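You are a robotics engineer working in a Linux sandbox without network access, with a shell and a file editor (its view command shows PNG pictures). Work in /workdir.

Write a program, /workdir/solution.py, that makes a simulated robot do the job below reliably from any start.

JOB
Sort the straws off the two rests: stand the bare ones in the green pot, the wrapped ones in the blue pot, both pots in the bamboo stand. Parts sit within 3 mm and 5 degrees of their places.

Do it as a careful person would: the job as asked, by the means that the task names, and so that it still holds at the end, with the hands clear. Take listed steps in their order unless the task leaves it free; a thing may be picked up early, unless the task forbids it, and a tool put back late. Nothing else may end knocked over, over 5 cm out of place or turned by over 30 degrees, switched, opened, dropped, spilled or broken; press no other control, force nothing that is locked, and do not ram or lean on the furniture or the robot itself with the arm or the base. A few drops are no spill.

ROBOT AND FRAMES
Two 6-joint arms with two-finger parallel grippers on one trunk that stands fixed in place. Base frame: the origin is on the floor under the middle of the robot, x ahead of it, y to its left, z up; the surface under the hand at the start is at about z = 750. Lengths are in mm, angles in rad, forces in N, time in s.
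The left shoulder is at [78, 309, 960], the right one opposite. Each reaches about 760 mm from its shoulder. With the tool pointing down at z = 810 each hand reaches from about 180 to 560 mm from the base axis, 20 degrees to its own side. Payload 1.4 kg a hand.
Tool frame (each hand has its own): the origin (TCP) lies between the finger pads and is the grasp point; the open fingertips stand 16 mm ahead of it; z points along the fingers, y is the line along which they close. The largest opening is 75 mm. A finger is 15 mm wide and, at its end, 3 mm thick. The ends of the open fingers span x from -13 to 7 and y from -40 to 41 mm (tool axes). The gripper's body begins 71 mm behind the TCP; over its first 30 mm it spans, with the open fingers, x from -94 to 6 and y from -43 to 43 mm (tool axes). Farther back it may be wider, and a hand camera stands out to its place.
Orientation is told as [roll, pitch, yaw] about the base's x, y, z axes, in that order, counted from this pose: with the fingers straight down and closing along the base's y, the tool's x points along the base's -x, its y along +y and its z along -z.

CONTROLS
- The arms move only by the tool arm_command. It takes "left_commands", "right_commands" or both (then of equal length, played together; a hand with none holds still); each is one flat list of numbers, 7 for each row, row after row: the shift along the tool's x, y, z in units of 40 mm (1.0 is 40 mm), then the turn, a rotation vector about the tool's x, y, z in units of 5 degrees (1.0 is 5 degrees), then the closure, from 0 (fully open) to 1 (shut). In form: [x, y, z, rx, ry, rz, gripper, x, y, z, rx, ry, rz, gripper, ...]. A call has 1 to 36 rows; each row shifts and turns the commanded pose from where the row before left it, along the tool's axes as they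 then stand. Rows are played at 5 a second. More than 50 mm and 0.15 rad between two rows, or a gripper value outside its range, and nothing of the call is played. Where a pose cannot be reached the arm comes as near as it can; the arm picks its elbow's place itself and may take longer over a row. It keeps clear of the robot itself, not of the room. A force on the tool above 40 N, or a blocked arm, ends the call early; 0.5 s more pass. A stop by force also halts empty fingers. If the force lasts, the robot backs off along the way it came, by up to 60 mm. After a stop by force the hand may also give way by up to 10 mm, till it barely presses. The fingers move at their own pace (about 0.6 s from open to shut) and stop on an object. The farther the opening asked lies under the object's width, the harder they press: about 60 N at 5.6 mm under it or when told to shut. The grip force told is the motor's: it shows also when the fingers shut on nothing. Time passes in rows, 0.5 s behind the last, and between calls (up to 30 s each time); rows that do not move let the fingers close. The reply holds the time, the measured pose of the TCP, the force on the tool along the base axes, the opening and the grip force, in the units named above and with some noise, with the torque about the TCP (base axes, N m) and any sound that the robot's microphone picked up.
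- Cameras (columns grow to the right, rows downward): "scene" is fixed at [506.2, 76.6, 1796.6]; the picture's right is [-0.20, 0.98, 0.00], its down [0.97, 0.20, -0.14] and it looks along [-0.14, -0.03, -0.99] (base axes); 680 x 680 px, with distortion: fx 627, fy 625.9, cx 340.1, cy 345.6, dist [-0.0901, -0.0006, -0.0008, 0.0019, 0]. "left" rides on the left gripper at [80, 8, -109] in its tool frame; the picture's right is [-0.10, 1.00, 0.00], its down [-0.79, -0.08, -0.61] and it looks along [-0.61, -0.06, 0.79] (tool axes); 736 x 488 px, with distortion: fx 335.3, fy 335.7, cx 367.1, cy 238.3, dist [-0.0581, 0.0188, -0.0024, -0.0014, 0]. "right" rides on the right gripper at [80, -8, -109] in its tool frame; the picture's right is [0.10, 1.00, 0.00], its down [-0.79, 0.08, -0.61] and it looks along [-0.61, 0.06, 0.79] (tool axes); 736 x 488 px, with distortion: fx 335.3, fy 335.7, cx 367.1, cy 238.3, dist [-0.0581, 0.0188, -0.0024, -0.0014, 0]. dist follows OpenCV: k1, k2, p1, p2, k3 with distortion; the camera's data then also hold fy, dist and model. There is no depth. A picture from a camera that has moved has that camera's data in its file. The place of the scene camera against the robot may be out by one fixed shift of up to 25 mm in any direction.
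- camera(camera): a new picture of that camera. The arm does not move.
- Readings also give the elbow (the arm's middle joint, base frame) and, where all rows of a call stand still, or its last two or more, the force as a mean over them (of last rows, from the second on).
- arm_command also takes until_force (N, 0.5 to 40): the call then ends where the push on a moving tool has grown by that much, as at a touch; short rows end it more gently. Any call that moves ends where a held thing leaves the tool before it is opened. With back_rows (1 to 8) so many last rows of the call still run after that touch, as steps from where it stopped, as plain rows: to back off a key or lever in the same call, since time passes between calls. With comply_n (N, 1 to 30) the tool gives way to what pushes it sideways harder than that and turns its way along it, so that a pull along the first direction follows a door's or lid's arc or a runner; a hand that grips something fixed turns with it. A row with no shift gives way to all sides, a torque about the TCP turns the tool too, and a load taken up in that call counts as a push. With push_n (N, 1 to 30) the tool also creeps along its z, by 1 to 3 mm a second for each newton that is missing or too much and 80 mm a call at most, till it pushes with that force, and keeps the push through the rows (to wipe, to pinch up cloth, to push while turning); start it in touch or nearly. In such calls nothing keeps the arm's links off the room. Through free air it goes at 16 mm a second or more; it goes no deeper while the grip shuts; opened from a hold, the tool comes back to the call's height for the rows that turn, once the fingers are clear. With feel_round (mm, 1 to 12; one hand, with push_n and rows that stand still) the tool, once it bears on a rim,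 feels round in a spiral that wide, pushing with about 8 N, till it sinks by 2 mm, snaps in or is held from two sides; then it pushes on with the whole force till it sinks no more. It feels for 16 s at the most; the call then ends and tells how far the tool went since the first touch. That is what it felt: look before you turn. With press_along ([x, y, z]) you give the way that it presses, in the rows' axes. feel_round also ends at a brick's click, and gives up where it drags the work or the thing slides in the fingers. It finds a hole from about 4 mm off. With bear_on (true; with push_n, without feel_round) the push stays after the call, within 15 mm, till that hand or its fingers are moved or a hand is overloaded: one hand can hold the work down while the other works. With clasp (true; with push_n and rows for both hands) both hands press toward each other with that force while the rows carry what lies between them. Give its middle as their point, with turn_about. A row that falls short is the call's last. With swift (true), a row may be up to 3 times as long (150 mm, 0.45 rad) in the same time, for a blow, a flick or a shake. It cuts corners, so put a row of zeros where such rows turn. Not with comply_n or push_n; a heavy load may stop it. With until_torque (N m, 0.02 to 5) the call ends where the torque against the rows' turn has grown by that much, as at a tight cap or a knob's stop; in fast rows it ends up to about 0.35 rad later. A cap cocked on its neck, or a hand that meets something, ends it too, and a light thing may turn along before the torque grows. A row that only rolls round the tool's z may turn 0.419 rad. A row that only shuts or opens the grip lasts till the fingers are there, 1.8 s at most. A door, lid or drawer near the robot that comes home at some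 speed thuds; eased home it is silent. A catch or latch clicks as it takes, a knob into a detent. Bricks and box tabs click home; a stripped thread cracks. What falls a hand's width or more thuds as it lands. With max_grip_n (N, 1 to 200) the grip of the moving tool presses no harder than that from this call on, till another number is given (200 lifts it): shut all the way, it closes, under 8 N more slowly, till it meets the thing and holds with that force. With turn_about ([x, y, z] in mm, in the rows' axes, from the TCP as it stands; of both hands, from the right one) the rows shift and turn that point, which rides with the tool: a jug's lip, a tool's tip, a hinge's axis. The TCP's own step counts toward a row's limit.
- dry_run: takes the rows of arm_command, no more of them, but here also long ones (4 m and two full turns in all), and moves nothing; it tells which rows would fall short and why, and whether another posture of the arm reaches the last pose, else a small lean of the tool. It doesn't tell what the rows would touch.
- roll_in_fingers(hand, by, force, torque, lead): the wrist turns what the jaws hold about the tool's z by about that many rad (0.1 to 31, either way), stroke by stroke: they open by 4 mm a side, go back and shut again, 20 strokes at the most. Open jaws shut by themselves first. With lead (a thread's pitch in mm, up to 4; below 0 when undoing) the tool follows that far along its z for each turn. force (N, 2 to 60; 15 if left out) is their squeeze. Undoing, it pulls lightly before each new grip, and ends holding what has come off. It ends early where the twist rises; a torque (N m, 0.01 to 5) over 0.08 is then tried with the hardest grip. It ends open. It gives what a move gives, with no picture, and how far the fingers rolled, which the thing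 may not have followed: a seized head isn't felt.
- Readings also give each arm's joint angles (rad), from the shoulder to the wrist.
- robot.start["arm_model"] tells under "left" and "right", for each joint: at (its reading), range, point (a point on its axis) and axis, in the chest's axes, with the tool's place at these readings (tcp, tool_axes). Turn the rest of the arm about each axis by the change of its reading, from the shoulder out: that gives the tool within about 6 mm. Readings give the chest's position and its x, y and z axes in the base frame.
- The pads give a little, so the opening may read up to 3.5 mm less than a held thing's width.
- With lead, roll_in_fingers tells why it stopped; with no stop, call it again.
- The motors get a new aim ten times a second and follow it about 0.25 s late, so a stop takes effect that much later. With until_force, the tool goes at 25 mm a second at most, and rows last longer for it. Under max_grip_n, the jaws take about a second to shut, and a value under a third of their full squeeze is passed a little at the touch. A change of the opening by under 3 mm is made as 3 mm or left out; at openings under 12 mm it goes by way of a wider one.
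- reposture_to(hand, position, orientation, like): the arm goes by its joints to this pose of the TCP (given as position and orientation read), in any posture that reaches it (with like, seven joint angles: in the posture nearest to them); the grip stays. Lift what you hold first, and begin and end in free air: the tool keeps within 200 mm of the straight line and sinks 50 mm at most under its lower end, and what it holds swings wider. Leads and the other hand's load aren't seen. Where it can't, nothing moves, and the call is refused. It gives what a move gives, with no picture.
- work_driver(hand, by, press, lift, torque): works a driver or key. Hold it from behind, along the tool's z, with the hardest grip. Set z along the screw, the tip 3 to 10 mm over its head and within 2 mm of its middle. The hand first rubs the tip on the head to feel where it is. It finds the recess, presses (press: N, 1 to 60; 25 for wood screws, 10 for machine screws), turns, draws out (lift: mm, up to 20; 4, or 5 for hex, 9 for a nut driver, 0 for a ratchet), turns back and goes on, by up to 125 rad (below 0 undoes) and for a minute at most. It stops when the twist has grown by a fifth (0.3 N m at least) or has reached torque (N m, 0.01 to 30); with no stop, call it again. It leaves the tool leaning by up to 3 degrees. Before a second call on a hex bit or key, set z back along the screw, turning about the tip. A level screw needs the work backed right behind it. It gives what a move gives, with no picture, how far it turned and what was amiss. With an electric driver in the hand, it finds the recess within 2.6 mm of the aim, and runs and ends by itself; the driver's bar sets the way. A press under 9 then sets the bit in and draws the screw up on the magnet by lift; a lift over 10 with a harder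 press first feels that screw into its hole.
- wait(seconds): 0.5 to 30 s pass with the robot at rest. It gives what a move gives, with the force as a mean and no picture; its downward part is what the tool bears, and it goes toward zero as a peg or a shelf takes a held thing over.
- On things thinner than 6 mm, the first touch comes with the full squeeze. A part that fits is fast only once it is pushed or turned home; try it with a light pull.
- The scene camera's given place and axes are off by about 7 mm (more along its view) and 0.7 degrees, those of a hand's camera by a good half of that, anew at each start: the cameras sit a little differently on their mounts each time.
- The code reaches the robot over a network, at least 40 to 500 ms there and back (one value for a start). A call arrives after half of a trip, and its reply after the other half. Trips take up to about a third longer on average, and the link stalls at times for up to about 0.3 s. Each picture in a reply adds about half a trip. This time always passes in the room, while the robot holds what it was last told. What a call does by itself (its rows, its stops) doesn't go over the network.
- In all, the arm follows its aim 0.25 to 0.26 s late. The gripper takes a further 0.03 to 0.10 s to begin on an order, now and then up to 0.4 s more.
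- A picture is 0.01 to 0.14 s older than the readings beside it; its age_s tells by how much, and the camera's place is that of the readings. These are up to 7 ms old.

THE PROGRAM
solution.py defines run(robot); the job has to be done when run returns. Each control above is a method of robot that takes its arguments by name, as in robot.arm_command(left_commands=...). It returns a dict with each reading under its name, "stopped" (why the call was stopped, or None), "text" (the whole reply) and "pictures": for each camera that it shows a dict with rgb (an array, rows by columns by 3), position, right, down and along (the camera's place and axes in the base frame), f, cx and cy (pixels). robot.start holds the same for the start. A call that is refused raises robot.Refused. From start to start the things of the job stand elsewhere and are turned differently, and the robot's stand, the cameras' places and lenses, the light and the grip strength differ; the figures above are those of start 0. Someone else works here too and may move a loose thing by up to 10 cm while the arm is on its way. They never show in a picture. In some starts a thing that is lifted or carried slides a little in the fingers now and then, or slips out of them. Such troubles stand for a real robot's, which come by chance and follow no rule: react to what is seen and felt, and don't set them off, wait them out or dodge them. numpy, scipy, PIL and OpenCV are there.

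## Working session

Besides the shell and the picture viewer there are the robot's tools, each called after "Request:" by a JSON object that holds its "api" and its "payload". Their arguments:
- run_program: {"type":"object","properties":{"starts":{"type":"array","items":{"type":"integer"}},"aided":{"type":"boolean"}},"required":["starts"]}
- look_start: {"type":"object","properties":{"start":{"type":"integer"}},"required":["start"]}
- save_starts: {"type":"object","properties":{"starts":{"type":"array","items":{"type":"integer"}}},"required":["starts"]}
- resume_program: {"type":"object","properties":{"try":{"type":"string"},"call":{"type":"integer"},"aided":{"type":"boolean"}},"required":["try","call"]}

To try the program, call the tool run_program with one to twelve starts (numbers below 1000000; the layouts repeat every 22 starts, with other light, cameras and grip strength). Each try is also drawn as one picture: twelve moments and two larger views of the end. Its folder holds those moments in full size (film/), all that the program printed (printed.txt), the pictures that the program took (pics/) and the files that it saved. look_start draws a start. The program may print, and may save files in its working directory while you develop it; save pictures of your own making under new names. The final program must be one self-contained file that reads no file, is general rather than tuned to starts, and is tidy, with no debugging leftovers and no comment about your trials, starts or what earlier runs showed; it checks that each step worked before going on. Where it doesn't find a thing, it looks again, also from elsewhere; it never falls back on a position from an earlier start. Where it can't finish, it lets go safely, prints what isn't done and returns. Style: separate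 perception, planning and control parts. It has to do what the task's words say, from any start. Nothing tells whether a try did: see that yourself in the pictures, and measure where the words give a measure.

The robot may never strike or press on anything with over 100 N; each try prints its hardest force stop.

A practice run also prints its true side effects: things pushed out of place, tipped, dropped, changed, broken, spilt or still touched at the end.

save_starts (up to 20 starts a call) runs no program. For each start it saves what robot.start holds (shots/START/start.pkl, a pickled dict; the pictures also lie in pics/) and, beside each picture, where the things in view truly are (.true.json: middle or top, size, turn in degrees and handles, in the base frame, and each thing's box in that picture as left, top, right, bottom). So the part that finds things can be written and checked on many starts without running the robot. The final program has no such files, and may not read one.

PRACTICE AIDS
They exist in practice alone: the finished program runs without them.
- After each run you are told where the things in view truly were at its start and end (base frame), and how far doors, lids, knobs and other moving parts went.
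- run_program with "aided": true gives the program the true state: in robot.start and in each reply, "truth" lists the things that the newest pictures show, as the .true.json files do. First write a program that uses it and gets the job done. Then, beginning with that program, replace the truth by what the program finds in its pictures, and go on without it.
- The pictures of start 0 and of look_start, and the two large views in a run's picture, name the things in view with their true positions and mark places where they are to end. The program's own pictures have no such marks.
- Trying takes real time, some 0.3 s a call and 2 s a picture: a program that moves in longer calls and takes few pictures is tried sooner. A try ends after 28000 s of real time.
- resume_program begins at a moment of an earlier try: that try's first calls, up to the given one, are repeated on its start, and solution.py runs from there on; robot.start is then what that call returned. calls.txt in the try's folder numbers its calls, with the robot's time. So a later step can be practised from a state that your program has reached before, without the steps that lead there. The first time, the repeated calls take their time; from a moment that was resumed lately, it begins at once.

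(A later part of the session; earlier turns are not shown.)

```bash
cd /workdir/dev/src; cat 4_planning.py
```

```text
# ============================================================================
# Planning: clearance, routes, viewpoints, grasps and releases
# ============================================================================

STRAW_OPENING = 27.0
# Ways to lead a straw into a pot: its tilt away from the hand (degrees), and how far short of the middle it passes the rim.
SLANTS = ((6, -5), (0, 0), (12, -10), (0, 9), (-4, 18))
EASY_DROP = 70  # how far a straw may fall in its pot before a gentler way is sought
EASY_STRETCH = 750  # how far from an arm's base a pot can be filled with ease
POT_GRIP_HEIGHT = 86.0
POT_STANDOFF = 58.0  # how far behind its grasp the open hand comes down beside a pot
POT_LIFT = Stand.HEIGHT + 15
ROBOT_BODY = (Convex(box((-100, 180), (-420, 420), (780, 900))),
              Convex(box((10, 115), (245, 355), (880, 1020))), Convex(box((10, 115), (-355, -245), (880, 1020))))
NO_LOAD = np.zeros((0, 3))
StrawMove = collections.namedtuple("StrawMove", "straw hand grasp goal drop berth")
PotMove = collections.namedtuple("PotMove", "cost pot place hand hold goal")


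def cloud(solid, spacing):
    """Points spread over a convex solid."""
    first, second = np.triu_indices(len(solid.corners), 1)
    shares = np.linspace(0, 1, 25)[:, None, None]
    points = (solid.corners[first] * shares + solid.corners[second] * (1 - shares)).reshape(-1, 3)
    points = np.vstack([solid.corners, points[solid.distance(points) > -1]])
    kept = np.unique((points / spacing).round(), axis=0, return_index=True)[1]
    return np.vstack([solid.corners, points[kept]])


@functools.lru_cache(maxsize=None)
def hand_cloud(opening):
    return np.vstack([cloud(part, 6) for part in Hand.fingers(opening)]
                     + [cloud(part, 16) for part in (Hand.BODY, Hand.MOTORS, Hand.LENS, Hand.STALK)])


@functools.lru_cache(maxsize=None)
def link_cloud(solid):
    return cloud(solid, 45 if solid is Hand.FOREARM else 24)


def load_cloud(thing, held):
    """Points of a straw or a pot that has that pose in the tool."""
    if isinstance(thing, Straw):
        return apply(held, np.linspace(-thing.half - 4, thing.half + 4, 20)[:, None] * UP)
    return apply(held, rings(*[(Pot.radius(z), z) for z in np.linspace(0, Pot.HEIGHT, 8)]))


def arm_points(hand, joints):
    """A few points along the forearm and the hand, to keep the two arms apart."""
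    _, elbow, wrist, tool = arm_frames(hand.side, joints, hand.state)
    return np.vstack([np.linspace(elbow[:3, 3], wrist[:3, 3], 3), apply(tool, [[-44, 0, -150], [-30, 0, -60], [0, 0, 0]])])


def outward(hand, point):
    """The level direction from the arm's base to a point."""
    return unit((point - arm_base(hand.side)) * [1, 1, 0])


def stretch(hand, point):
    """The level distance from the arm's base."""
    return np.linalg.norm((point - arm_base(hand.side) - hand.state[BASE][:3])[..., :2], axis=-1)


def raised(pose, height):
    return shift(z=height) @ pose


def backed_off(pose, distance):
    """The pose drawn back on the level, against the way that the fingers point."""
    return shift(*(-distance * unit(pose[:3, 2] * [1, 1, 0]))) @ pose


class Room:
    """What one arm has to keep clear of: the things, the robot's body and the other arm in the given postures."""

    def __init__(self, world, hand, opening, load=NO_LOAD, ignore=(), other_postures=()):
        self.hand = hand
        self.points = np.vstack([hand_cloud(round(opening)), load])
        things = [thing for thing in world.things() if not isinstance(thing.parent, Hand) and thing not in ignore]
        things += [Sheaf(pot) for pot in things if isinstance(pot, Pot) and pot.straws]
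        self.solids = [self._entry(thing.pose, part) for thing in things for part in thing.parts]
        self.solids += [self._entry(np.eye(4), part) for part in ROBOT_BODY]
        self.other_arm = [arm_points(world.other(hand), joints) for joints in other_postures]

    @staticmethod
    def _entry(pose, part):
        corners = apply(pose, part.corners)
        return inverse(pose), part, corners.min(0) - 60, corners.max(0) + 60

    def gap_of(self, points):
        """The least distance of the points from the table and the solids, up to 60 mm."""
        gap = min(60.0, points[:, 2].min() - TABLE)
        points = points[points[:, 2] < TABLE + 330]
        for back, part, low, high in self.solids:
            near = points[((points > low) & (points < high)).all(1)]
            if len(near):
                gap = min(gap, part.distance(apply(back, near)).min())
        return gap

    def gap(self, joints):
        tool = arm_frames(self.hand.side, joints, self.hand.state)[3]
        links = [apply(pose, link_cloud(solid)) for pose, solid in self.hand.links(joints)[1:]]
        apart = [np.linalg.norm(arm_points(self.hand, joints)[:, None] - points, axis=-1).min() - 190
                 for points in self.other_arm]
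        return min([self.gap_of(np.vstack([apply(tool, self.points)] + links))] + apart)

    def joints(self, pose):
        return solve_joints(self.hand.side, pose, self.hand.state)

    def reaches(self, pose, spare):
        """Whether the arm would still reach the pose if it lay that much farther out."""
        return self.joints(shift(*(spare * outward(self.hand, pose[:3, 3]))) @ pose) is not None

    def admits(self, poses, margin):
        """Whether the arm reaches all the poses and keeps the margin at each."""
        postures = []
        for pose in poses:
            postures.append(self.joints(pose))
            if postures[-1] is None:
                return False
        return all(self.gap(joints) >= margin for joints in postures)

    def route(self, goal):
        """Postures that lead from the present one to the goal, or None. Near a tight end the margin tapers off."""
        start = self.hand.joints
        ends = [(joints, self.gap(joints) - 3) for joints in (start, goal)]
        for margin, taper in ((22, 50), (14, 20), (7, 0)):
            for vias in self._detours(start, goal):
                stops = [start] + vias + [goal]
                if all(joints is not None for joints in vias) and all(
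                        self.gap(joints) >= min([margin] + [gap + taper * abs(joints - end).max() for end, gap in ends])
                        for first, second in zip(stops, stops[1:])
                        for joints in np.linspace(first, second, 2 + int(abs(second - first).max() / 0.04))[1:]):
                    return stops[1:]
        return None

    def _detours(self, start, goal):
        ends = [arm_frames(self.hand.side, joints, self.hand.state)[3] for joints in (start, goal)]
        yield []
        for rise, back in itertools.product((50, 110, 190, 280), (0, 25, 50, 120)):
            lifted = [self.joints(shift(*(rise * UP - back * outward(self.hand, pose[:3, 3]))) @ pose) for pose in ends]
            yield from ([lifted[0]], [lifted[1]], lifted)
        random = np.random.default_rng(0)
        for count in [1] * 120 + [2] * 200:
            yield [self.joints(shift(*random.normal([-40, 0, 100], 90)) @ between(*ends, share))
                   for share in np.sort(random.uniform(size=count))]

    def level_route(self, start, goal, margin=7.0):
        """Poses that lead a load from the start to the goal in straight lines, as low as can be, or None."""
        across = unit(np.cross(UP, goal[:3, 3] - start[:3, 3]))
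        for rise, aside in itertools.product((0, 50, 130, 230), (0, 30, -30, 60, -60, 100, -100, 140, -140)):
            first, last = raised(start, rise), raised(goal, rise)
            stops = [start, first, shift(*(aside * across)) @ between(first, last, 0.5), last, goal]
            poses = [between(a, b, share) for a, b in zip(stops, stops[1:])
                     for share in np.linspace(0, 1, 2 + int(np.linalg.norm(b[:3, 3] - a[:3, 3]) / 12))[1:]]
            if self.admits(poses, margin):
                return [pose for pose, needed in zip(stops[1:], (rise, aside, rise, True)) if needed]
        return None


def parking(hand):
    """The posture in which an arm is out of the way and out of the scene camera's view of the things."""
    return ideal_joints(hand.side, tool_pose([250, hand.side * 560, 1020], hand.side * 55 * DEG, 10 * DEG))


def viewpoints(room, camera, target, pitches, distances, swings=(0, 20, -20, 40, -40)):
    """Postures in which the hand's camera shows the target between the fingers, the preferred first."""
    heading = bearing(outward(room.hand, target))
    for swing, distance, pitch in itertools.product(swings, distances, pitches):
        pose = tool_pose(target, heading - room.hand.side * swing * DEG, pitch * DEG)
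        pose = pose @ shift(*-(camera.state[:3, 3] + distance * np.array([-np.sin(21 * DEG), 0, np.cos(21 * DEG)])))
        if room.admits([pose], 35):
            yield room.joints(pose)


def above(grasp, height):
    """A pose on the way to a straw: straight down at the last, before that along the leaning fingers."""
    return raised(backed_off(grasp, max(height - 12, 0) * max(-grasp[2, 0], 0) / abs(grasp[2, 2])), height)


def straw_view(grasp):
    """From here the hand's camera shows the straw that it is about to grasp."""
    return raised(grasp @ shift(35), 65)


def straw_grasps(world, hand, straw, spare):
    """Grasps near the end of a lying straw that will be its top, the preferred first."""
    room = Room(world, hand, STRAW_OPENING, ignore=[straw])
    options = [(0.8 * abs(lean - 2) + abs(stub - 23), way, stub, lean * DEG) for way in (1, -1)
               for stub in (14, 18, 22, 27, 32, 42, 48, 56, 64, 80) for lean in range(-10, 40, 5)]
    for _, way, stub, lean in sorted(options):
        axis = way * straw.axis
        centred = tool_pose(straw.place + (straw.half - stub) * axis, bearing(axis), lean + np.arcsin(axis[2]))
        if not room.reaches(centred, spare):
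            continue
        lying_low = centred[2, 3] < TABLE + 14
        for depth in (8.0, 11.0, 13.0, 14.5) if lying_low else (5.0, 8.0):
            pose = centred @ shift(1, 0, -depth)
            if room.admits([pose], -1.5 if lying_low else 3) and room.admits(
                    [above(pose, 12), above(pose, 30), above(pose, 60), straw_view(pose)], 3):
                yield pose
                break


def footward(held):
    """For a straw with that pose in the tool: the way to its foot, and the tool's pitch at which it lies level."""
    down = held[:3, 2] * np.sign(held[0, 2])
    return down, np.arctan2(-down[2], down[0])


class Insertion:
    """The way of a held straw into a pot: from clear above it, through the mouth, down to the release."""

    def __init__(self, straw, held, sheaf, slant, heading, drop):
        (tilt, short), (down, lean) = slant, footward(held)
        pose = tool_pose(np.zeros(3), heading, np.pi / 2 + lean - tilt * DEG)
        axis, foot = -pose[:3, :3] @ down, apply(pose, held[:3, 3] + straw.half * down)
        passage = sheaf.place + Pot.HEIGHT * UP - ring(short, 0.0, [heading])[0]
        self.descent = [shift(*(passage + axis * z / axis[2] - foot)) @ pose
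                        for z in np.linspace(12, Pot.FLOOR + drop - Pot.HEIGHT, 6)]
        self.mouth, self.release, self.drop = self.descent[0], self.descent[-1], drop
        self.clear = raised(self.mouth, sheaf.top - Pot.HEIGHT)
        self.away = raised(backed_off(self.release, 45), 35)


def plan_insertion(world, hand, straw, held, pot, spare):
    """The way into the pot that lets a straw with that pose in the tool fall the least, or None."""
    room, sheaf = Room(world, hand, STRAW_OPENING, ignore=[straw, pot]), Sheaf(pot, straw)
    heading, margin = bearing(outward(hand, pot.place)), 3 + spare / 5

    def spares_pot(way):
        return all(min(pot.distance(points).min(), sheaf.distance(points).min()) >= margin
                   for points in (apply(pose, room.points) for pose in way.descent[::-1]))

    options = []
    for rank, slant in enumerate(SLANTS):
        drop = next((drop for drop in range(38, int(112 - spare), 6)
                     if spares_pot(Insertion(straw, held, sheaf, slant, heading, drop))), None)
        if drop is not None:
            options += [(5 * rank + 0.3 * abs(swing) + 0.5 * drop, slant, heading + swing * DEG, drop)
                        for swing in range(-45, 46, 15)]
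    for _, *choice in sorted(options):
        way = Insertion(straw, held, sheaf, *choice)
        if room.reaches(way.clear, spare) and room.admits([way.release, way.mouth, way.clear, way.away], margin + 4):
            return way
    return None


def nearest_first(hands, point):
    return sorted(hands, key=lambda hand: stretch(hand, point))


def plan_direct(world, straw, pot, hands, spare):
    """A move that stands the straw in the pot: the first gentle one, else the gentlest of the first few; or None."""
    moves = []
    for hand in nearest_first(hands, straw.place):
        for grasp in straw_grasps(world, hand, straw, spare / 2):
            way = plan_insertion(world, hand, straw, inverse(grasp) @ straw.pose, pot, spare)
            if way is not None:
                moves.append(StrawMove(straw, hand, grasp, way.release, way.drop, None))
                if way.drop <= EASY_DROP or len(moves) == 5:
                    return min(moves, key=lambda move: move.drop)
    return min(moves, key=lambda move: move.drop, default=None)


@contextlib.contextmanager
def supposing(thing, pose):
    """Plan for a while as if the thing had that pose."""
    state, parent = thing.state, thing.parent
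    thing.state, thing.parent = pose, None
    try:
        yield
    finally:
        thing.state, thing.parent = state, parent


def berths(world, hand, straw, drawn=1.0):
    """Free notches for the straw, as (rest, pose), with the straw drawn toward the arm; the nearest first."""
    options = []
    for rest in world.all(Rest):
        taken = [other.state[0, 3] for other in world.all(Straw) if other.parent is rest and other is not straw]
        slide = drawn * np.sign(apply(inverse(rest.pose), arm_base(hand.side))[1]) * (straw.half - rest.RIB_OFFSET - 6)
        options += [(rest, rest.pose @ rest.notch_pose(notch, slide))
                    for notch in rest.NOTCHES if all(abs(notch - other) > 10 for other in taken)]
    return sorted(options, key=lambda option: stretch(hand, option[1][:3, 3]))


def resting_places(world, hand, straw):
    """Every place where a held straw could be put down: the notches, then free spots of the table."""
    for drawn in (1.0, 0.5, 0.0, -0.5):
        yield from berths(world, hand, straw, drawn)
    room, near = Room(world, hand, STRAW_OPENING), world.all(Stand)[0].place[0] + 40
    spots = box(np.arange(near, near + 250, 40), np.arange(-480, 481, 40), (TABLE + 17,))
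    for spot in sorted(spots, key=lambda spot: stretch(hand, spot)):
        pose = shift(*spot) @ turn("z", bearing(outward(hand, spot))) @ turn("y", np.pi / 2)
        if room.gap_of(load_cloud(straw, pose)) > 16:
            yield None, pose


def laying(room, held, target, margin):
    """The tool's pose at which a straw with that pose in the tool lies just over the target, or None."""
    for way, height in itertools.product((1, -1), (1, 2.5, 4)):
        pose = tool_pose(np.zeros(3), bearing(way * target[:3, 2]), footward(held)[1])
        pose = shift(*(target[:3, 3] + height * UP - apply(pose, held[:3, 3]))) @ pose
        if room.admits([pose, above(pose, 12), above(pose, 30), above(pose, 60)], margin):
            return pose
    return None


def plan_straw(world, straw, pot, hands, spare):
    """The direct move of a straw or, if it would then fall far, a move to a better notch first; or None."""
    best = plan_direct(world, straw, pot, hands, spare)
    for hand in nearest_first(hands, straw.place):
        if best is not None and (best.drop <= EASY_DROP or straw.tries > 2):
            break
        room = Room(world, hand, STRAW_OPENING, ignore=[straw])
        grasps = list(itertools.islice(straw_grasps(world, hand, straw, spare / 2), 40))
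        for rest, pose in berths(world, hand, straw)[:6] if grasps else []:
            if np.linalg.norm(pose[:3, 3] - straw.place) < 8:
                continue
            with supposing(straw, pose):
                then = plan_direct(world, straw, pot, [hand], spare + 4)
            if then is not None and (best is None or then.drop < best.drop - 15):
                goals = ((grasp, laying(room, inverse(grasp) @ straw.pose, pose, 4)) for grasp in grasps)
                best = next((StrawMove(straw, hand, grasp, goal, then.drop, (rest, pose))
                             for grasp, goal in goals if goal is not None), best)
    return best


def choose_straw(world, straws, pot, busy):
    """The next move: strays that lie on top first, then the easy straws of the hand that is at work; or None."""
    hands = list(world.hands.values())

    def order(straw):
        hand = nearest_first(hands, straw.place)[0]
        layer = 1 if straw.parent is not None else 0 if straw.place[2] > TABLE + 12 else 2
        return straw.tries > 1, layer, hand is not busy, stretch(hand, straw.place)

    straws = sorted(straws, key=order)
    fresh = itertools.takewhile(lambda straw: straw.parent is not None and straw.tries <= 1, straws)
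    direct = (plan_direct(world, straw, pot, hands, 10) for straw in fresh)
    easy = (move for move in direct if move is not None and move.drop <= EASY_DROP)
    others = (plan_straw(world, straw, pot, hands, 10) for straw in straws)
    return next((move for move in itertools.chain(easy, others) if move is not None), None)


def pot_grip(pitch):
    """The pose of a pot in a tool that holds it from the side."""
    return inverse(tool_pose([-8, 0, POT_GRIP_HEIGHT], 0, pitch))


def pot_hold(held, place, heading):
    """The tool's pose at which a pot with that pose in the tool stands upright at the place."""
    grip = inverse(held)
    return shift(*place) @ turn("z", heading - bearing(grip[:3, 2])) @ grip


def pot_approach(hold):
    """The poses by which the open hand comes to a pot; it leaves by the same."""
    return [raised(backed_off(hold, POT_STANDOFF + 20), 90), raised(backed_off(hold, POT_STANDOFF), 40),
            backed_off(hold, POT_STANDOFF)]


def pot_holds(world, hand, pot, held, place, margin):
    """Holds of the pot at a place that have a free way in and out, as (cost, pose), the freest first."""
    room = Room(world, hand, FULL_OPENING, ignore=[pot])
    options = []
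    for swing in range(-64, 65, 8):
        hold = pot_hold(held, place, bearing(outward(hand, place)) + swing * DEG)
        poses = [hold, raised(hold, TABLE + POT_LIFT - place[2]), backed_off(hold, POT_STANDOFF / 2)] + pot_approach(hold)
        if room.reaches(hold, margin) and room.admits(poses, margin):
            gap = min(room.gap(room.joints(pose)) for pose in poses)
            options.append((0.08 * abs(swing) - min(gap, 16), hold))
    return sorted(options, key=lambda option: option[0])


def plan_carry(world, hand, pot, held, start, place, margin):
    """The way of a lifted pot to above the place, as (cost, route, hold at the place), or None."""
    room = Room(world, hand, 2 * Pot.radius(POT_GRIP_HEIGHT), load_cloud(pot, held), ignore=[pot])
    for cost, hold in pot_holds(world, hand, pot, held, place, margin)[:3]:
        route = room.level_route(start, raised(hold, TABLE + POT_LIFT - place[2]), margin)
        if route is not None:
            return cost + len(route) + 0.05 * (max(pose[2, 3] for pose in route) - start[2, 3]), route, hold
    return None


def plan_pot(world, pot, places):
    """The best way to bring the pot to the first of the places that it can go to, or None."""
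    picks = []
    for hand, pitch in itertools.product(world.hands.values(), (70, 67, 64, 60)):
        held = pot_grip(pitch * DEG)
        picks += [(cost + 1.2 * (70 - pitch) + 0.04 * stretch(hand, pot.place), hand, held, hold)
                  for cost, hold in pot_holds(world, hand, pot, held, pot.place, 5)[:1]]
    for place in places:
        options = []
        for cost, hand, held, hold in sorted(picks, key=lambda pick: pick[0])[:5]:
            carry = plan_carry(world, hand, pot, held, raised(hold, TABLE + POT_LIFT - pot.place[2]), place, 5)
            if carry is not None:
                options.append(PotMove(cost + carry[0], pot, place, hand, hold, carry[2]))
        if options:
            return min(options, key=lambda move: move.cost)
    return None


def filling_places(world, pot):
    """Other free places on the table within easy reach of both arms and out of the hands' way, with their costs."""
    stand = world.all(Stand)[0]
    places = box(np.arange(stand.place[0], 730, 12), np.arange(-240, 241, 12), (TABLE,))
    farthest = np.max([stretch(hand, places) for hand in world.hands.values()], axis=0)
    gaps = [thing.distance(places + 3 * UP) - Pot.RIM_RADIUS for thing in world.all((Stand, Rest))]
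    gaps += [np.linalg.norm((places - other.place)[:, :2], axis=1) - 108 for other in world.all(Pot) if other is not pot]
    gaps += [straw.distance(places + 22 * UP) - 95 for straw in world.all(Straw) if not isinstance(straw.parent, Hand)]
    gap, way = np.min(gaps, axis=0), np.linalg.norm(places - pot.place, axis=1)
    costs = 0.5 * way + np.maximum(farthest - 680, 0) - 3 * np.minimum(gap, 50)
    free = (farthest < EASY_STRETCH - 20) & (gap > 12) & (way > 25)
    return list(zip(costs[free], places[free]))


def spaced(options):
    """The places of (cost, place) pairs, the cheapest first, leaving out those near an earlier one."""
    places = []
    for _, place in sorted(options, key=lambda option: option[0]):
        if all(np.linalg.norm(place - other) > 30 for other in places):
            places.append(place)
    return places


def plan_staging(world, pots):
    """A move of one of the pots to a filling place that leaves a good one for the other, or None."""
    for pot in pots:
        options = []
        for cost, place in filling_places(world, pot):
            with supposing(pot, shift(*place)):
                others = [filling_places(world, other) for other in pots if other is not pot]
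            if all(others):
                options.append((cost + sum(min(cost for cost, _ in later) for later in others), place))
        move = plan_pot(world, pot, spaced(options)[:12])
        if move is not None:
            return move
    return None


def plan_clearing(world, straw, pot):
    """A move of a pot after which a straw can be brought to its pot, or None."""
    near = [other for other in world.all(Pot) if other is not pot and straw.distance(other.place[None])[0] < 150]
    for other in near + [pot]:
        for place in spaced(filling_places(world, other))[:6]:
            with supposing(other, shift(*place)):
                helps = plan_straw(world, straw, pot, list(world.hands.values()), 10) is not None
            move = plan_pot(world, other, [place]) if helps else None
            if move is not None:
                return move
    return None


def plan_seating(world, places):
    """The move of that pot to its place which best leaves a way for the other, or None."""
    options = []
    for pot, place in places.items():
        move = plan_pot(world, pot, [place])
        if move is not None:
            with supposing(pot, shift(*place)):
                later = [plan_pot(world, other, [places[other]]) for other in places if other is not pot]
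            options.append((move.cost + sum(1000 if after is None else after.cost for after in later), move))
    return min(options, key=lambda option: option[0], default=(0, None))[1]
```

```bash
cd /workdir/dev/src; cat 5_control.py; sed -n 1,230p 6_task.py
```

```text
# ============================================================================
# Control: moving the arms and working the grippers
# ============================================================================


class Trouble(Exception):
    """A step did not work out."""


class Arm:
    """Turns true poses into rows of arm_command, and closes the loop on the readings."""

    def __init__(self, robot, world, name):
        self.robot, self.world, self.name = robot, world, name
        self.hand, self.camera = world.hands[name], world.cameras[name]
        self.command = read_pose(robot.start, name)
        self.opening = FULL_OPENING  # as commanded

    def play(self, poses, **options):
        """Send commanded poses, one to a row; raise Trouble if the robot stops early."""
        for first in range(0, len(poses), 36):
            rows = []
            for pose in poses[first:first + 36]:
                twist = to_twist(inverse(self.command) @ pose)
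                rows += [*(twist[3:] / 40), *(twist[:3] / (5 * DEG)), 1 - self.opening / FULL_OPENING]
                self.command = pose
            try:
                reply = self.robot.arm_command(**{self.name + "_commands": [float(x) for x in rows]}, **options)
                fault = reply["stopped"] or "leant on" in reply["text"] and "it touched something"
            except self.robot.Refused as refusal:
                reply, fault = self.robot.wait(seconds=0.5), refusal
            self.world.note(reply)
            measured = read_pose(reply, self.name)
            lag = to_twist(inverse(measured) @ self.command)
            if fault or np.linalg.norm(lag[3:]) > 10 or np.linalg.norm(lag[:3]) > 3 * DEG:
                self.command = measured
            if fault:
                raise Trouble(f"the {self.name} arm stopped: {fault}")

    def _commanded(self, joints):
        return arm_frames(self.hand.side, joints)[3]

    @staticmethod
    def _shares(first, second, pace):
        """Shares of a stretch, easing in and out, with about the pace in mm to a row."""
        twist = to_twist(inverse(first) @ second)
        count = int(np.ceil(max(np.linalg.norm(twist[3:]), 330 * np.linalg.norm(twist[:3])) / pace)) + 1
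        even = np.arange(1, count + 1) / count
        return (even + even * even * (3 - 2 * even)) / 2

    def travel(self, postures, pace=28.0):
        """Go through the postures, straight in joint space."""
        poses, start = [], ideal_joints(self.hand.side, self.command)
        start = self.hand.joints if start is None else start
        for goal in postures:
            shares = self._shares(self._commanded(start), self._commanded(goal), pace)
            while True:
                stretch = [self._commanded(start + share * (goal - start)) for share in shares]
                steps = np.array([to_twist(inverse(a) @ b) for a, b in zip([self._commanded(start)] + stretch, stretch)])
                if np.linalg.norm(steps[:, 3:], axis=1).max() < 44 and np.linalg.norm(steps[:, :3], axis=1).max() < 0.135:
                    break
                shares = np.interp(np.linspace(0, len(shares), len(shares) + 4)[1:], np.arange(len(shares) + 1), np.r_[0, shares])
            poses += stretch + stretch[-1:]
            start = goal
        self.play(poses)

    def glide(self, *goals, pace=16.0, **options):
        """Move the tool in straight lines through true poses, keeping the present lead of the command."""
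        lead = inverse(self._commanded(self.hand.joints)) @ self.command
        poses, start = [], self.command
        for goal in goals:
            joints = solve_joints(self.hand.side, goal, self.hand.state, margin=0.0)
            if joints is None:
                raise Trouble(f"the {self.name} arm cannot reach its goal")
            end = self._commanded(joints) @ lead
            poses += [between(start, end, share) for share in self._shares(start, end, pace)] + [end]
            start = end
        self.play(poses, **options)

    def miss(self, goal):
        """How far the tool truly is from a pose: shift along the tool's axes and turn."""
        twist = to_twist(inverse(self.hand.pose) @ goal)
        return twist[3:], np.linalg.norm(twist[:3])

    def settle(self, goal, tolerance):
        """Correct the tool's pose until it is within the tolerance; never push on against something."""
        for attempt in range(4):
            offset, angle = self.miss(goal)
            if (abs(offset) < tolerance).all() and angle < 1.5 * DEG:
                break
            if attempt > 1 and np.linalg.norm(offset) > 6:
                raise Trouble(f"the {self.name} arm is held back")
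            self.glide(goal)

    def open(self, opening):
        self.opening = opening
        self.play([self.command] * 3)

    def shut(self, opening, force):
        self.opening = opening
        self.play([self.command] * 5, max_grip_n=force)

    def holds(self, thing):
        low, high = (5.5, 10.0) if isinstance(thing, Straw) else (50.0, 73.0)
        return self.opening < low < self.hand.opening < high


# ============================================================================
# Looking about: both arms and the cameras at work together
# ============================================================================


class Crew:
    """Both arms and the cameras: pictures, moves through free air, and taking stock of the things."""

    def __init__(self, robot):
        self.robot, self.world = robot, World(robot.start)
        self.arms = {hand: Arm(robot, self.world, name) for name, hand in self.world.hands.items()}
        self.start_view = View(robot.start["pictures"]["scene"], self.world.cameras["scene"])
        self.start_cover = cover(self.world, self.start_view)
        self.baseline = None
        self.lost = {False: 0, True: 0}  # bare and wrapped straws whose place is not known

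    def view(self, name):
        return View(self.robot.camera(camera=name)["pictures"][name], self.world.cameras[name])

    def look(self, name, *needed):
        """Fit the estimate to a new picture, and check that all things are in their places."""
        view = self.view(name)
        self.verify(self.world.observe(view), needed)
        return view

    def verify(self, shares, needed):
        """Seek the things that a view missed with the scene camera. Raise Trouble if one has gone from its place."""
        doubtful = [thing for thing, share in shares.items() if share < FOUND and not isinstance(thing.parent, Hand)
                    and (thing in needed or not isinstance(thing, Straw))]
        second = self.world.observe(self.view("scene")) if doubtful else {}
        for thing in doubtful:
            if second.get(thing, thing not in needed) < FOUND:
                raise Trouble(f"the {thing.name} is not where it was")

    def regard(self, arm, observer, thing, slip, target):
        """Measure with both hands' cameras how a thing lies in the fingers, and where its target is."""
        self.check_grip(arm, thing)
        shares = fit_held(self.world, [self.view(arm.name), self.view(observer.name)], thing, slip)
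        self.verify(shares, [target])

    def check_grip(self, arm, thing):
        if not arm.holds(thing):
            raise Trouble(f"the {thing.name} slipped out of the {arm.name} hand")

    def room(self, arm, *later):
        """The room of an arm as it is now, and with the other arm in some later poses."""
        other, thing = self.world.other(arm.hand), self.world.held(arm.hand)
        postures = [other.joints] + [solve_joints(other.side, pose, other.state, margin=0.0) for pose in later]
        return Room(self.world, arm.hand, max(arm.hand.opening, arm.opening),
                    NO_LOAD if thing is None else load_cloud(thing, thing.state),
                    other_postures=[joints for joints in postures if joints is not None])

    def move(self, arm, pose):
        self.assume(arm, solve_joints(arm.hand.side, pose, arm.hand.state, margin=0.0))

    def assume(self, arm, posture):
        route = None if posture is None else self.room(arm).route(posture)
        if route is None:
            raise Trouble(f"the {arm.name} arm has no free way")
        arm.travel(route)

    def park(self, arm):
        if abs(parking(arm.hand) - arm.hand.joints).max() > 0.1:
            self.assume(arm, parking(arm.hand))

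    def park_both(self):
        """An arm whose way is barred goes second."""
        for arm in sorted(self.arms.values(), key=lambda arm: self.room(arm).route(parking(arm.hand)) is None):
            self.park(arm)

    def watch(self, worker, target, *poses):
        """Set the other arm where it sees the target and is out of the way of the worker's poses."""
        arm = self.arms[self.world.other(worker.hand)]
        arm.opening = FULL_OPENING
        posture = next(viewpoints(self.room(arm, *poses), arm.camera, target, (45, 35, 55), (440, 500, 570),
                                  (25, 40, 10, 55)), None)
        if posture is None:
            self.park(arm)
        elif abs(posture - arm.hand.joints).max() > 0.1:
            self.assume(arm, posture)
        return arm

    def visit(self, arm, target, pitches, distances, swings=(0, 20, -20, 40, -40)):
        """A view of the target by the arm's camera, or None if there is no place for it."""
        posture = next(viewpoints(self.room(arm), arm.camera, target, pitches, distances, swings), None)
        if posture is None:
            return None
        self.assume(arm, posture)
        return self.view(arm.name)

    def tour(self):
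        """Views of the table from both hands, each of which goes back to its parking place."""
        for arm in self.arms.values():
            for x, y in ((450, 330), (450, 60), (650, 60), (650, 330)):
                view = self.visit(arm, np.array([x, arm.hand.side * y, TABLE]), (10, 25, 40), (360, 420))
                if view is not None:
                    yield view
            self.park(arm)

    def calibrate(self):
        """Measure each hand camera's mount by its fingers, which stay sharp in a mean of pictures from several poses."""
        for arm in self.arms.values():
            pictures, side = [self.view(arm.name).lens], arm.hand.side
            for y, z, heading, pitch in ((330, 1040, 0, 35), (480, 1060, 30, 60)):
                self.move(arm, tool_pose([380, side * y, z], side * heading * DEG, pitch * DEG))
                pictures.append(self.view(arm.name).lens)
            self.park(arm)
            pictures.append(self.view(arm.name).lens)
            mean = dict(pictures[0], rgb=np.mean([picture["rgb"] for picture in pictures], axis=0))
            fingers = self.world.add(Fingers("fingers", np.eye(4), arm.hand), np.zeros(6))
            self.world.observe(View(mean, arm.camera), [fingers])
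            self.world.remove(fingers)

    def find(self, thing, scene):
        """Seek a stand, a rest or a pot near its last place, on the whole table, and then with the hands' cameras."""
        areas = [WORK_AREA]
        if thing in self.world.bodies:
            areas.insert(0, [(value - 130, value + 130) for value in thing.place[:2]])
        if not (any(locate(self.world, scene, thing, area) for area in areas)
                or any(locate(self.world, view, thing) for view in self.tour())):
            raise Trouble(f"the {thing.name} cannot be found")

    def survey(self):
        """Find all things, tell the pots by their colour, and learn the errors of both arms on the way."""
        world, scene = self.world, self.view("scene")
        for kind, name, count in ((Stand, "stand", 1), (Rest, "rest", 2)):
            while len(world.all(kind)) < count:
                self.find(kind(name, None), scene)
        while sum(pot.colour is not None or not pot.tried for pot in world.all(Pot)) < 2:
            self.find(Pot("pot", None), scene)
        self.list_straws(scene)
        hidden = cover(world, scene, clutter(world))
        self.baseline = Baseline(scene, hidden)
        self.baseline.extend(self.start_view, hidden | self.start_cover)
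        for arm in self.arms.values():
            rest = min(world.all(Rest), key=lambda rest: stretch(arm.hand, rest.place))
            stand, pots = world.all(Stand)[0], np.mean([pot.place for pot in world.all(Pot)[-2:]], axis=0) + 60 * UP
            for target, pitches, distances in ((rest.place, (5, 15, 25), (330, 380)), (stand.place, (10, 20), (330, 380)),
                                               (pots, (40,), (400, 450)), (stand.place, (45,), (380, 420))):
                view = self.visit(arm, target, pitches, distances)
                if view is not None:
                    name_pots(world, view, world.observe(view))
            self.park(arm)
        for pot in world.all(Pot):
            pot.tried = True
        if not {GREEN, BLUE} <= {pot.colour for pot in world.all(Pot)}:
            raise Trouble("the green and the blue pot are not both in sight")

    def list_straws(self, scene):
        """Bring the known straws in line with what the scene camera shows, notch by notch."""
        world, new = self.world, []
        for rest in world.all(Rest):
            for notch, content in zip(rest.NOTCHES, notch_contents(world, scene, rest)):
                known = [straw for straw in world.all(Straw) if straw.parent is rest and abs(straw.state[0, 3] - notch) < 10]
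                if content is None or known and known[0].name.startswith(content):
                    continue
                for straw in known:
                    self.lose(straw)
                if content != "empty":
                    new.append(world.add(Straw(content == "wrapped", rest.notch_pose(notch), rest), IN_NOTCH))
                    fit_lengthwise(world, scene, new[-1], 45)
        shares = world.observe(scene)
        for straw in world.all(Straw):
            if isinstance(straw.parent, Hand) or shares.get(straw, 1) >= FOUND:
                continue
            if straw in new:
                new.remove(straw)
                world.remove(straw)
            else:
                self.lose(straw)
        for straw in new:
            self.enter(straw)

    def lose(self, straw):
        self.world.remove(straw)
        self.lost[straw.wrapped] += 1

    def enter(self, straw):
        self.lost[straw.wrapped] = max(self.lost[straw.wrapped] - 1, 0)

    def take_stock(self):
        """Park the arms, find whatever has moved, and seek the straws that are not in a notch or a pot."""
        world = self.world
        self.park_both()
        scene = self.view("scene")
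        standing = [thing for thing in world.all((Stand, Rest, Pot)) if not isinstance(thing.parent, Hand)]
        shares = world.observe(scene, standing)
        for thing in standing:
            if shares.get(thing, 0) < thing.SURE:
                place, covered = thing.place.copy(), cover(world, scene, [thing])
                self.find(thing, scene)
                if self.baseline and not isinstance(thing, Pot) and np.linalg.norm(thing.place - place) > 4:
                    self.baseline.follow(scene, covered, cover(world, scene, [thing]))
        self.list_straws(scene)
        if self.baseline:
            for wrapped in (True, False):  # in this order, as a wrapped straw's shadow is like a bare straw
                self.seek_strays(scene, wrapped)
            if not any(self.lost.values()):
                self.baseline.extend(scene, cover(world, scene, clutter(world)))

    def seek_strays(self, scene, wrapped):
        for score, straw in self.baseline.strays(self.world, scene, wrapped, 0.5 if self.lost[wrapped] else 0.0):
            if score < (STRAY_HINT if self.lost[wrapped] else STRAY_PLAIN):
                break
            bed(self.world, scene, straw)
            if self.confirm(straw):
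                self.enter(straw)
            else:
                self.world.remove(straw)

    def confirm(self, straw):
        """Look at a stray straw from two sides, to learn how it lies and whether it is one at all."""
        world, arm, shares = self.world, self.arms[nearest_first(self.arms, straw.place)[0]], []
        for way in (1, -1):
            view = self.visit(arm, straw.place, (10, 25, 40), (270, 330, 400), way * np.array([35, 20, 5]))
            if view is not None:
                world.observe(view)
                fit_lengthwise(world, view, straw, 45)
                bed(world, view, straw)
                shares.append(world.observe(view).get(straw, 0))
        self.park(arm)
        return bool(shares) and np.mean(shares) > FOUND and not runs_along(world, straw)


# ============================================================================
# The task
# ============================================================================

STRAW_WATCH = 125 * UP  # the other hand looks this far above a pot's foot, to see both the pot and the straw
SAME_TROUBLES, ALL_TROUBLES = 3, 25
```

```bash
cd /workdir/dev/src; sed -n 231,540p 6_task.py
```

```text
class Job(Crew):
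    """The steps of the job. Each checks its result, and can be begun anew after a trouble."""

    def __init__(self, robot):
        super().__init__(robot)
        self.busy = None  # the hand that last handled a straw
        self.troubles = collections.Counter()
        self.shaken = False  # whether there was a trouble since stock was last taken

    def pot_for(self, wrapped):
        return next(pot for pot in self.world.all(Pot) if pot.colour == (BLUE if wrapped else GREEN))

    def fill(self, wrapped):
        """Stand all straws of one kind in their pot."""
        world, pot = self.world, self.pot_for(wrapped)
        for arm in self.arms.values():
            if isinstance(world.held(arm.hand), Straw):
                self.deliver(arm, world.held(arm.hand))
        self.arrange()
        for _ in range(40):
            straws = [straw for straw in world.all(Straw) if straw.wrapped == wrapped]
            if not straws:
                self.take_stock()
                if not any(straw.wrapped == wrapped for straw in world.all(Straw)):
                    return
                continue
            move = choose_straw(world, straws, pot, self.busy)
            if move is not None:
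                self.sort(move, pot)
                continue
            move = plan_clearing(world, straws[0], pot)
            if move is None:
                raise Trouble(f"a {straws[0].name} is out of reach")
            self.move_pot(move)

    def arrange(self):
        """Bring pots that have straws to take within easy reach of both arms."""
        world = self.world
        pots = sorted((self.pot_for(wrapped) for wrapped in (False, True)), key=lambda pot: -pot.place[0])
        for _ in range(3):
            far = [pot for pot in pots if max(stretch(hand, pot.place) for hand in self.arms) > EASY_STRETCH
                   and any(self.pot_for(straw.wrapped) is pot for straw in world.all(Straw))]
            move = far and (plan_staging(world, far) or plan_staging(world, [pot for pot in pots if pot not in far] + far))
            if not move:
                return
            self.move_pot(move)

    def sort(self, move, pot):
        world, straw, arm = self.world, move.straw, self.arms[move.hand]
        self.busy, arm.opening = arm.hand, STRAW_OPENING
        straw.tries += 1
        self.watch(arm, pot.place + STRAW_WATCH, straw_view(move.grasp), move.goal)
        self.move(arm, straw_view(move.grasp))
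        view = self.look(arm.name) if straw.parent is None else self.look(arm.name, straw, straw.parent)
        fit_lengthwise(world, view, straw, 20)
        move = plan_straw(world, straw, pot, [arm.hand], 5)
        if move is None:
            raise Trouble(f"a {straw.name} cannot be grasped")
        self.take_straw(arm, straw, move.grasp)
        if move.berth is None:
            self.deliver(arm, straw)
        else:
            self.lay(arm, straw, move.berth)

    def take_straw(self, arm, straw, grasp):
        self.move(arm, above(grasp, 30))
        arm.glide(above(grasp, 17), pace=10)
        arm.settle(above(grasp, 17), (3, 1, 3))
        arm.glide(grasp, pace=8)
        arm.settle(grasp, (2.5, 1.5, 1.5))
        arm.shut(5.0, 8)
        if not arm.holds(straw):
            raise Trouble(f"the grasp of a {straw.name} failed")
        self.world.put(straw, arm.hand.pose @ pinched(inverse(arm.hand.pose) @ straw.pose), IN_FINGERS, arm.hand)
        arm.glide(above(grasp, 12), above(grasp, 60), pace=14)
        self.check_grip(arm, straw)

    def deliver(self, arm, straw):
        """Stand a held straw in its pot; put it down again if that cannot be done."""
        world, pot = self.world, self.pot_for(straw.wrapped)
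        for attempt in range(4):
            way = plan_insertion(world, arm.hand, straw, straw.state, pot, 0)
            if way is None:
                self.lay(arm, straw)
                raise Trouble(f"the {pot.name} is out of reach")
            offset, angle = arm.miss(way.clear)
            if attempt and np.linalg.norm(offset) < 30 and angle < 10 * DEG:
                break
            observer = self.watch(arm, pot.place + STRAW_WATCH, way.clear, way.release)
            self.move(arm, way.clear)
            self.regard(arm, observer, straw, SLIP_OF_STRAW, pot)
        try:
            arm.glide(way.mouth, way.release, pace=18)
            if arm.holds(straw):
                self.regard(arm, observer, straw, SLIP_OF_STRAW / 2, pot)
                if not enters(straw, pot):
                    raise Trouble(f"a {straw.name} missed the {pot.name}")
        except Trouble:
            arm.glide(way.mouth, way.clear)
            raise
        slipped = not arm.holds(straw)
        arm.open(STRAW_OPENING)
        world.remove(straw)
        pot.straws.append(straw)
        world.loosen(pot, NUDGE)
        arm.glide(way.away)
        if slipped:
            raise Trouble(f"a {straw.name} slipped out over the {pot.name}")

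    def lay(self, arm, straw, *berth):
        """Lay a held straw in the berth, or else in the first place that the arm can reach with it."""
        world, room = self.world, Room(self.world, arm.hand, STRAW_OPENING)
        for rest, target in itertools.chain(berth, resting_places(world, arm.hand, straw)):
            pose, frame = laying(room, straw.state, target, 2), rest or world.all(Stand)[0]
            if pose is not None:
                local = inverse(frame.pose) @ target
                self.move(arm, above(pose, 30))
                self.check_grip(arm, straw)
                world.loosen(straw, SLIP_OF_STRAW / 3)
                self.look(arm.name, rest)
                pose = laying(room, straw.state, frame.pose @ local, 1)
            if pose is not None:
                arm.settle(above(pose, 12), (2, 1, 3))
                arm.glide(pose, pace=8)
                self.check_grip(arm, straw)
                arm.open(STRAW_OPENING)
                world.put(straw, frame.pose @ local, IN_NOTCH, rest)
                arm.glide(above(pose, 12), above(pose, 45))
                if rest is None:
                    self.lose(straw)
                return
        raise Trouble(f"there is no place for the {straw.name}")

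    def seats(self):
        return dict(zip((self.pot_for(False), self.pot_for(True)), self.world.all(Stand)[0].holes()))

    def seat(self):
        """Stand both pots in the holes; one that sits too near its hole's wall is set a second time."""
        self.unload()
        for _ in range(6):
            places = {pot: hole for pot, hole in self.seats().items() if not sits(pot, hole, 2.3 if pot.sets < 2 else 3)}
            if not places:
                return
            move = plan_seating(self.world, places)
            if move is None:
                raise Trouble("no hand can bring a pot to the stand")
            self.move_pot(move)
            move.pot.sets += 1

    def move_pot(self, move):
        arm, pot, origin = self.arms[move.hand], move.pot, move.pot.place.copy()
        arm.opening = FULL_OPENING
        observer = self.watch(arm, move.place + 50 * UP, move.hold, move.goal, *pot_approach(move.goal))
        self.take_pot(arm, pot, move.hold)
        try:
            self.bring_pot(arm, observer, pot, move.place)
        except Trouble:
            if pot.parent is arm.hand and arm.holds(pot):
                self.bring_pot(arm, observer, pot, origin)
            raise

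    def take_pot(self, arm, pot, hold):
        world, relative = self.world, shift(*-pot.place) @ hold
        self.move(arm, pot_approach(hold)[0])
        self.look(arm.name, pot)
        arm.glide(*pot_approach(shift(*pot.place) @ relative)[1:])
        self.look(arm.name, pot)
        hold = shift(*pot.place) @ relative
        arm.settle(backed_off(hold, POT_STANDOFF), (2, 0.8, 2))
        arm.glide(backed_off(hold, 28), pace=8)
        arm.settle(backed_off(hold, 28), (2, 0.8, 2))
        arm.glide(hold, pace=8)
        arm.settle(hold, (2.5, 1.5, 2.5))
        arm.shut(0.0, 4)
        if not arm.holds(pot):
            raise Trouble(f"the grasp of the {pot.name} failed")
        world.put(pot, arm.hand.pose @ pinched(inverse(arm.hand.pose) @ pot.pose), IN_FINGERS, arm.hand)
        pot.squeeze = arm.hand.opening / (2 * pot.radius(POT_GRIP_HEIGHT))

    def bring_pot(self, arm, observer, pot, place):
        """Carry a held pot low to the place, set it down and draw back."""
        lifted = raised(arm.hand.pose, max(TABLE + POT_LIFT - pot.place[2], 0))
        arm.glide(lifted, pace=8)
        arm.settle(lifted, 3)
        self.check_grip(arm, pot)
        carry = plan_carry(self.world, arm.hand, pot, pot.state, lifted, place, 2)
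        if carry is None:
            raise Trouble(f"there is no way for the {pot.name}")
        arm.glide(*carry[1], pace=12)
        self.lower_pot(arm, observer, pot, place, bearing(carry[2][:3, 2]))
        arm.open(FULL_OPENING)
        self.set_free(pot)
        way_out = pot_approach(arm.hand.pose)
        arm.glide(*way_out[:0:-1], pace=10)
        self.look(arm.name, pot)
        self.look(observer.name, pot)
        self.move(arm, way_out[0])

    def lower_pot(self, arm, observer, pot, place, heading):
        """Lower a held pot in steps, centring it by sight before each, until it is seen to stand at the place."""
        stand, in_stand = self.world.all(Stand)[0], place[2] > TABLE + 4
        for _ in range(3):
            self.regard(arm, observer, pot, SLIP_OF_POT, stand)
            for height in (27, 9, -1) if in_stand else (9, -1):
                if in_stand:
                    place = min(stand.holes(), key=lambda hole: np.linalg.norm(hole - place))
                hold = pot_hold(pot.state, place, heading)
                arm.settle(raised(hold, pot.place[2] - place[2]), (1.2, 0.7, 1.2))
                arm.glide(raised(hold, height), pace=6)
                self.regard(arm, observer, pot, SLIP_OF_POT / 3, stand)
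                if in_stand and pot.place[2] > place[2] + height + 5:
                    break
            else:
                if sits(pot, place, 4 if in_stand else 15):
                    return
            arm.glide(raised(arm.hand.pose, TABLE + POT_LIFT - pot.place[2]), pace=8)
        raise Trouble(f"the {pot.name} does not go down into its place")

    def set_free(self, pot, fall=0.0):
        self.world.put(pot, raised(pot.pose, -fall), spread((1.5, 1.5, 0), (2, 2, 2)), source=self.world.all(Stand)[0])
        pot.squeeze = 1.0

    def unload(self):
        """Put down the straws that the hands still hold."""
        for hand, arm in self.arms.items():
            if isinstance(self.world.held(hand), Straw):
                self.lay(arm, self.world.held(hand))

    def free_hands(self):
        """Note what has left the hands, set a held pot down, and draw the hands out from among the things."""
        world = self.world
        for hand, arm in self.arms.items():
            thing = world.held(hand)
            if isinstance(thing, Straw) and not arm.holds(thing):
                self.lose(thing)
            elif isinstance(thing, Pot):
                fall, held = thing.place[2] - ground_height(world, thing.place), arm.holds(thing)
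                if held:
                    with contextlib.suppress(Trouble):
                        arm.glide(raised(hand.pose, -fall), pace=6)
                self.set_free(thing, 0 if held else fall)
            if world.held(hand) is None and arm.opening < STRAW_OPENING:
                arm.open(FULL_OPENING if hand.opening > STRAW_OPENING or isinstance(thing, Pot) else STRAW_OPENING)
            if hand.place[2] < TABLE + 60:
                arm.glide(raised(hand.pose, 12), above(hand.pose, 50), pace=10)
            elif any(pot.distance(hand.place[None])[0] < 10 for pot in world.all(Pot)):
                arm.glide(*pot_approach(hand.pose)[:0:-1], pace=10)

    def persist(self, step, *arguments):
        """Try a step until it works, or until a trouble keeps coming back with no headway. Tell whether it worked."""
        while True:
            try:
                if self.shaken:
                    self.free_hands()
                    self.take_stock()
                    self.shaken = False
                step(*arguments)
                return True
            except Trouble as trouble:
                print("Trouble:", trouble)
                case = str(trouble), sum(len(pot.straws) for pot in self.world.all(Pot))
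                self.troubles[case] += 1
                self.shaken = True
                if self.troubles[case] >= SAME_TROUBLES or sum(self.troubles.values()) >= ALL_TROUBLES:
                    return False

    def stand_down(self):
        """Leave nothing in the hands, and park them."""
        for step in [self.free_hands, self.unload] + [functools.partial(self.park, arm) for arm in self.arms.values()]:
            try:
                step()
            except Trouble as trouble:
                print("Trouble:", trouble)

    def faults(self):
        """What is not done, in words."""
        faults = [f"a {straw.name} is not in its pot" for straw in self.world.all(Straw)]
        faults += [f"{count} {Straw(wrapped, None).name}(s) not found" for wrapped, count in self.lost.items() if count]
        return faults + [f"the {pot.name} is not in the stand" for pot, hole in self.seats().items() if not sits(pot, hole, 3)]

    def work(self):
        """Do the job, and once more whatever the last look shows to be undone. Tell what is still not done."""
        self.persist(self.calibrate)
        if not self.persist(self.survey):
            return ["the things of the job were not all found"]
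        for _ in range(2):
            for wrapped in (False, True, False, True):  # a straw that was hemmed in may be free the second time
                left = any(straw.wrapped == wrapped for straw in self.world.all(Straw))
                if left and not self.persist(self.fill, wrapped):
                    self.stand_down()
            self.persist(self.seat)
            if not self.persist(self.take_stock):
                return self.faults() + ["the result could not be checked"]
            if not self.faults():
                break
        return self.faults()


def run(robot):
    job = Job(robot)
    faults = job.work()
    job.stand_down()
    print("Not done: " + "; ".join(faults) + "." if faults else "Done.")
```

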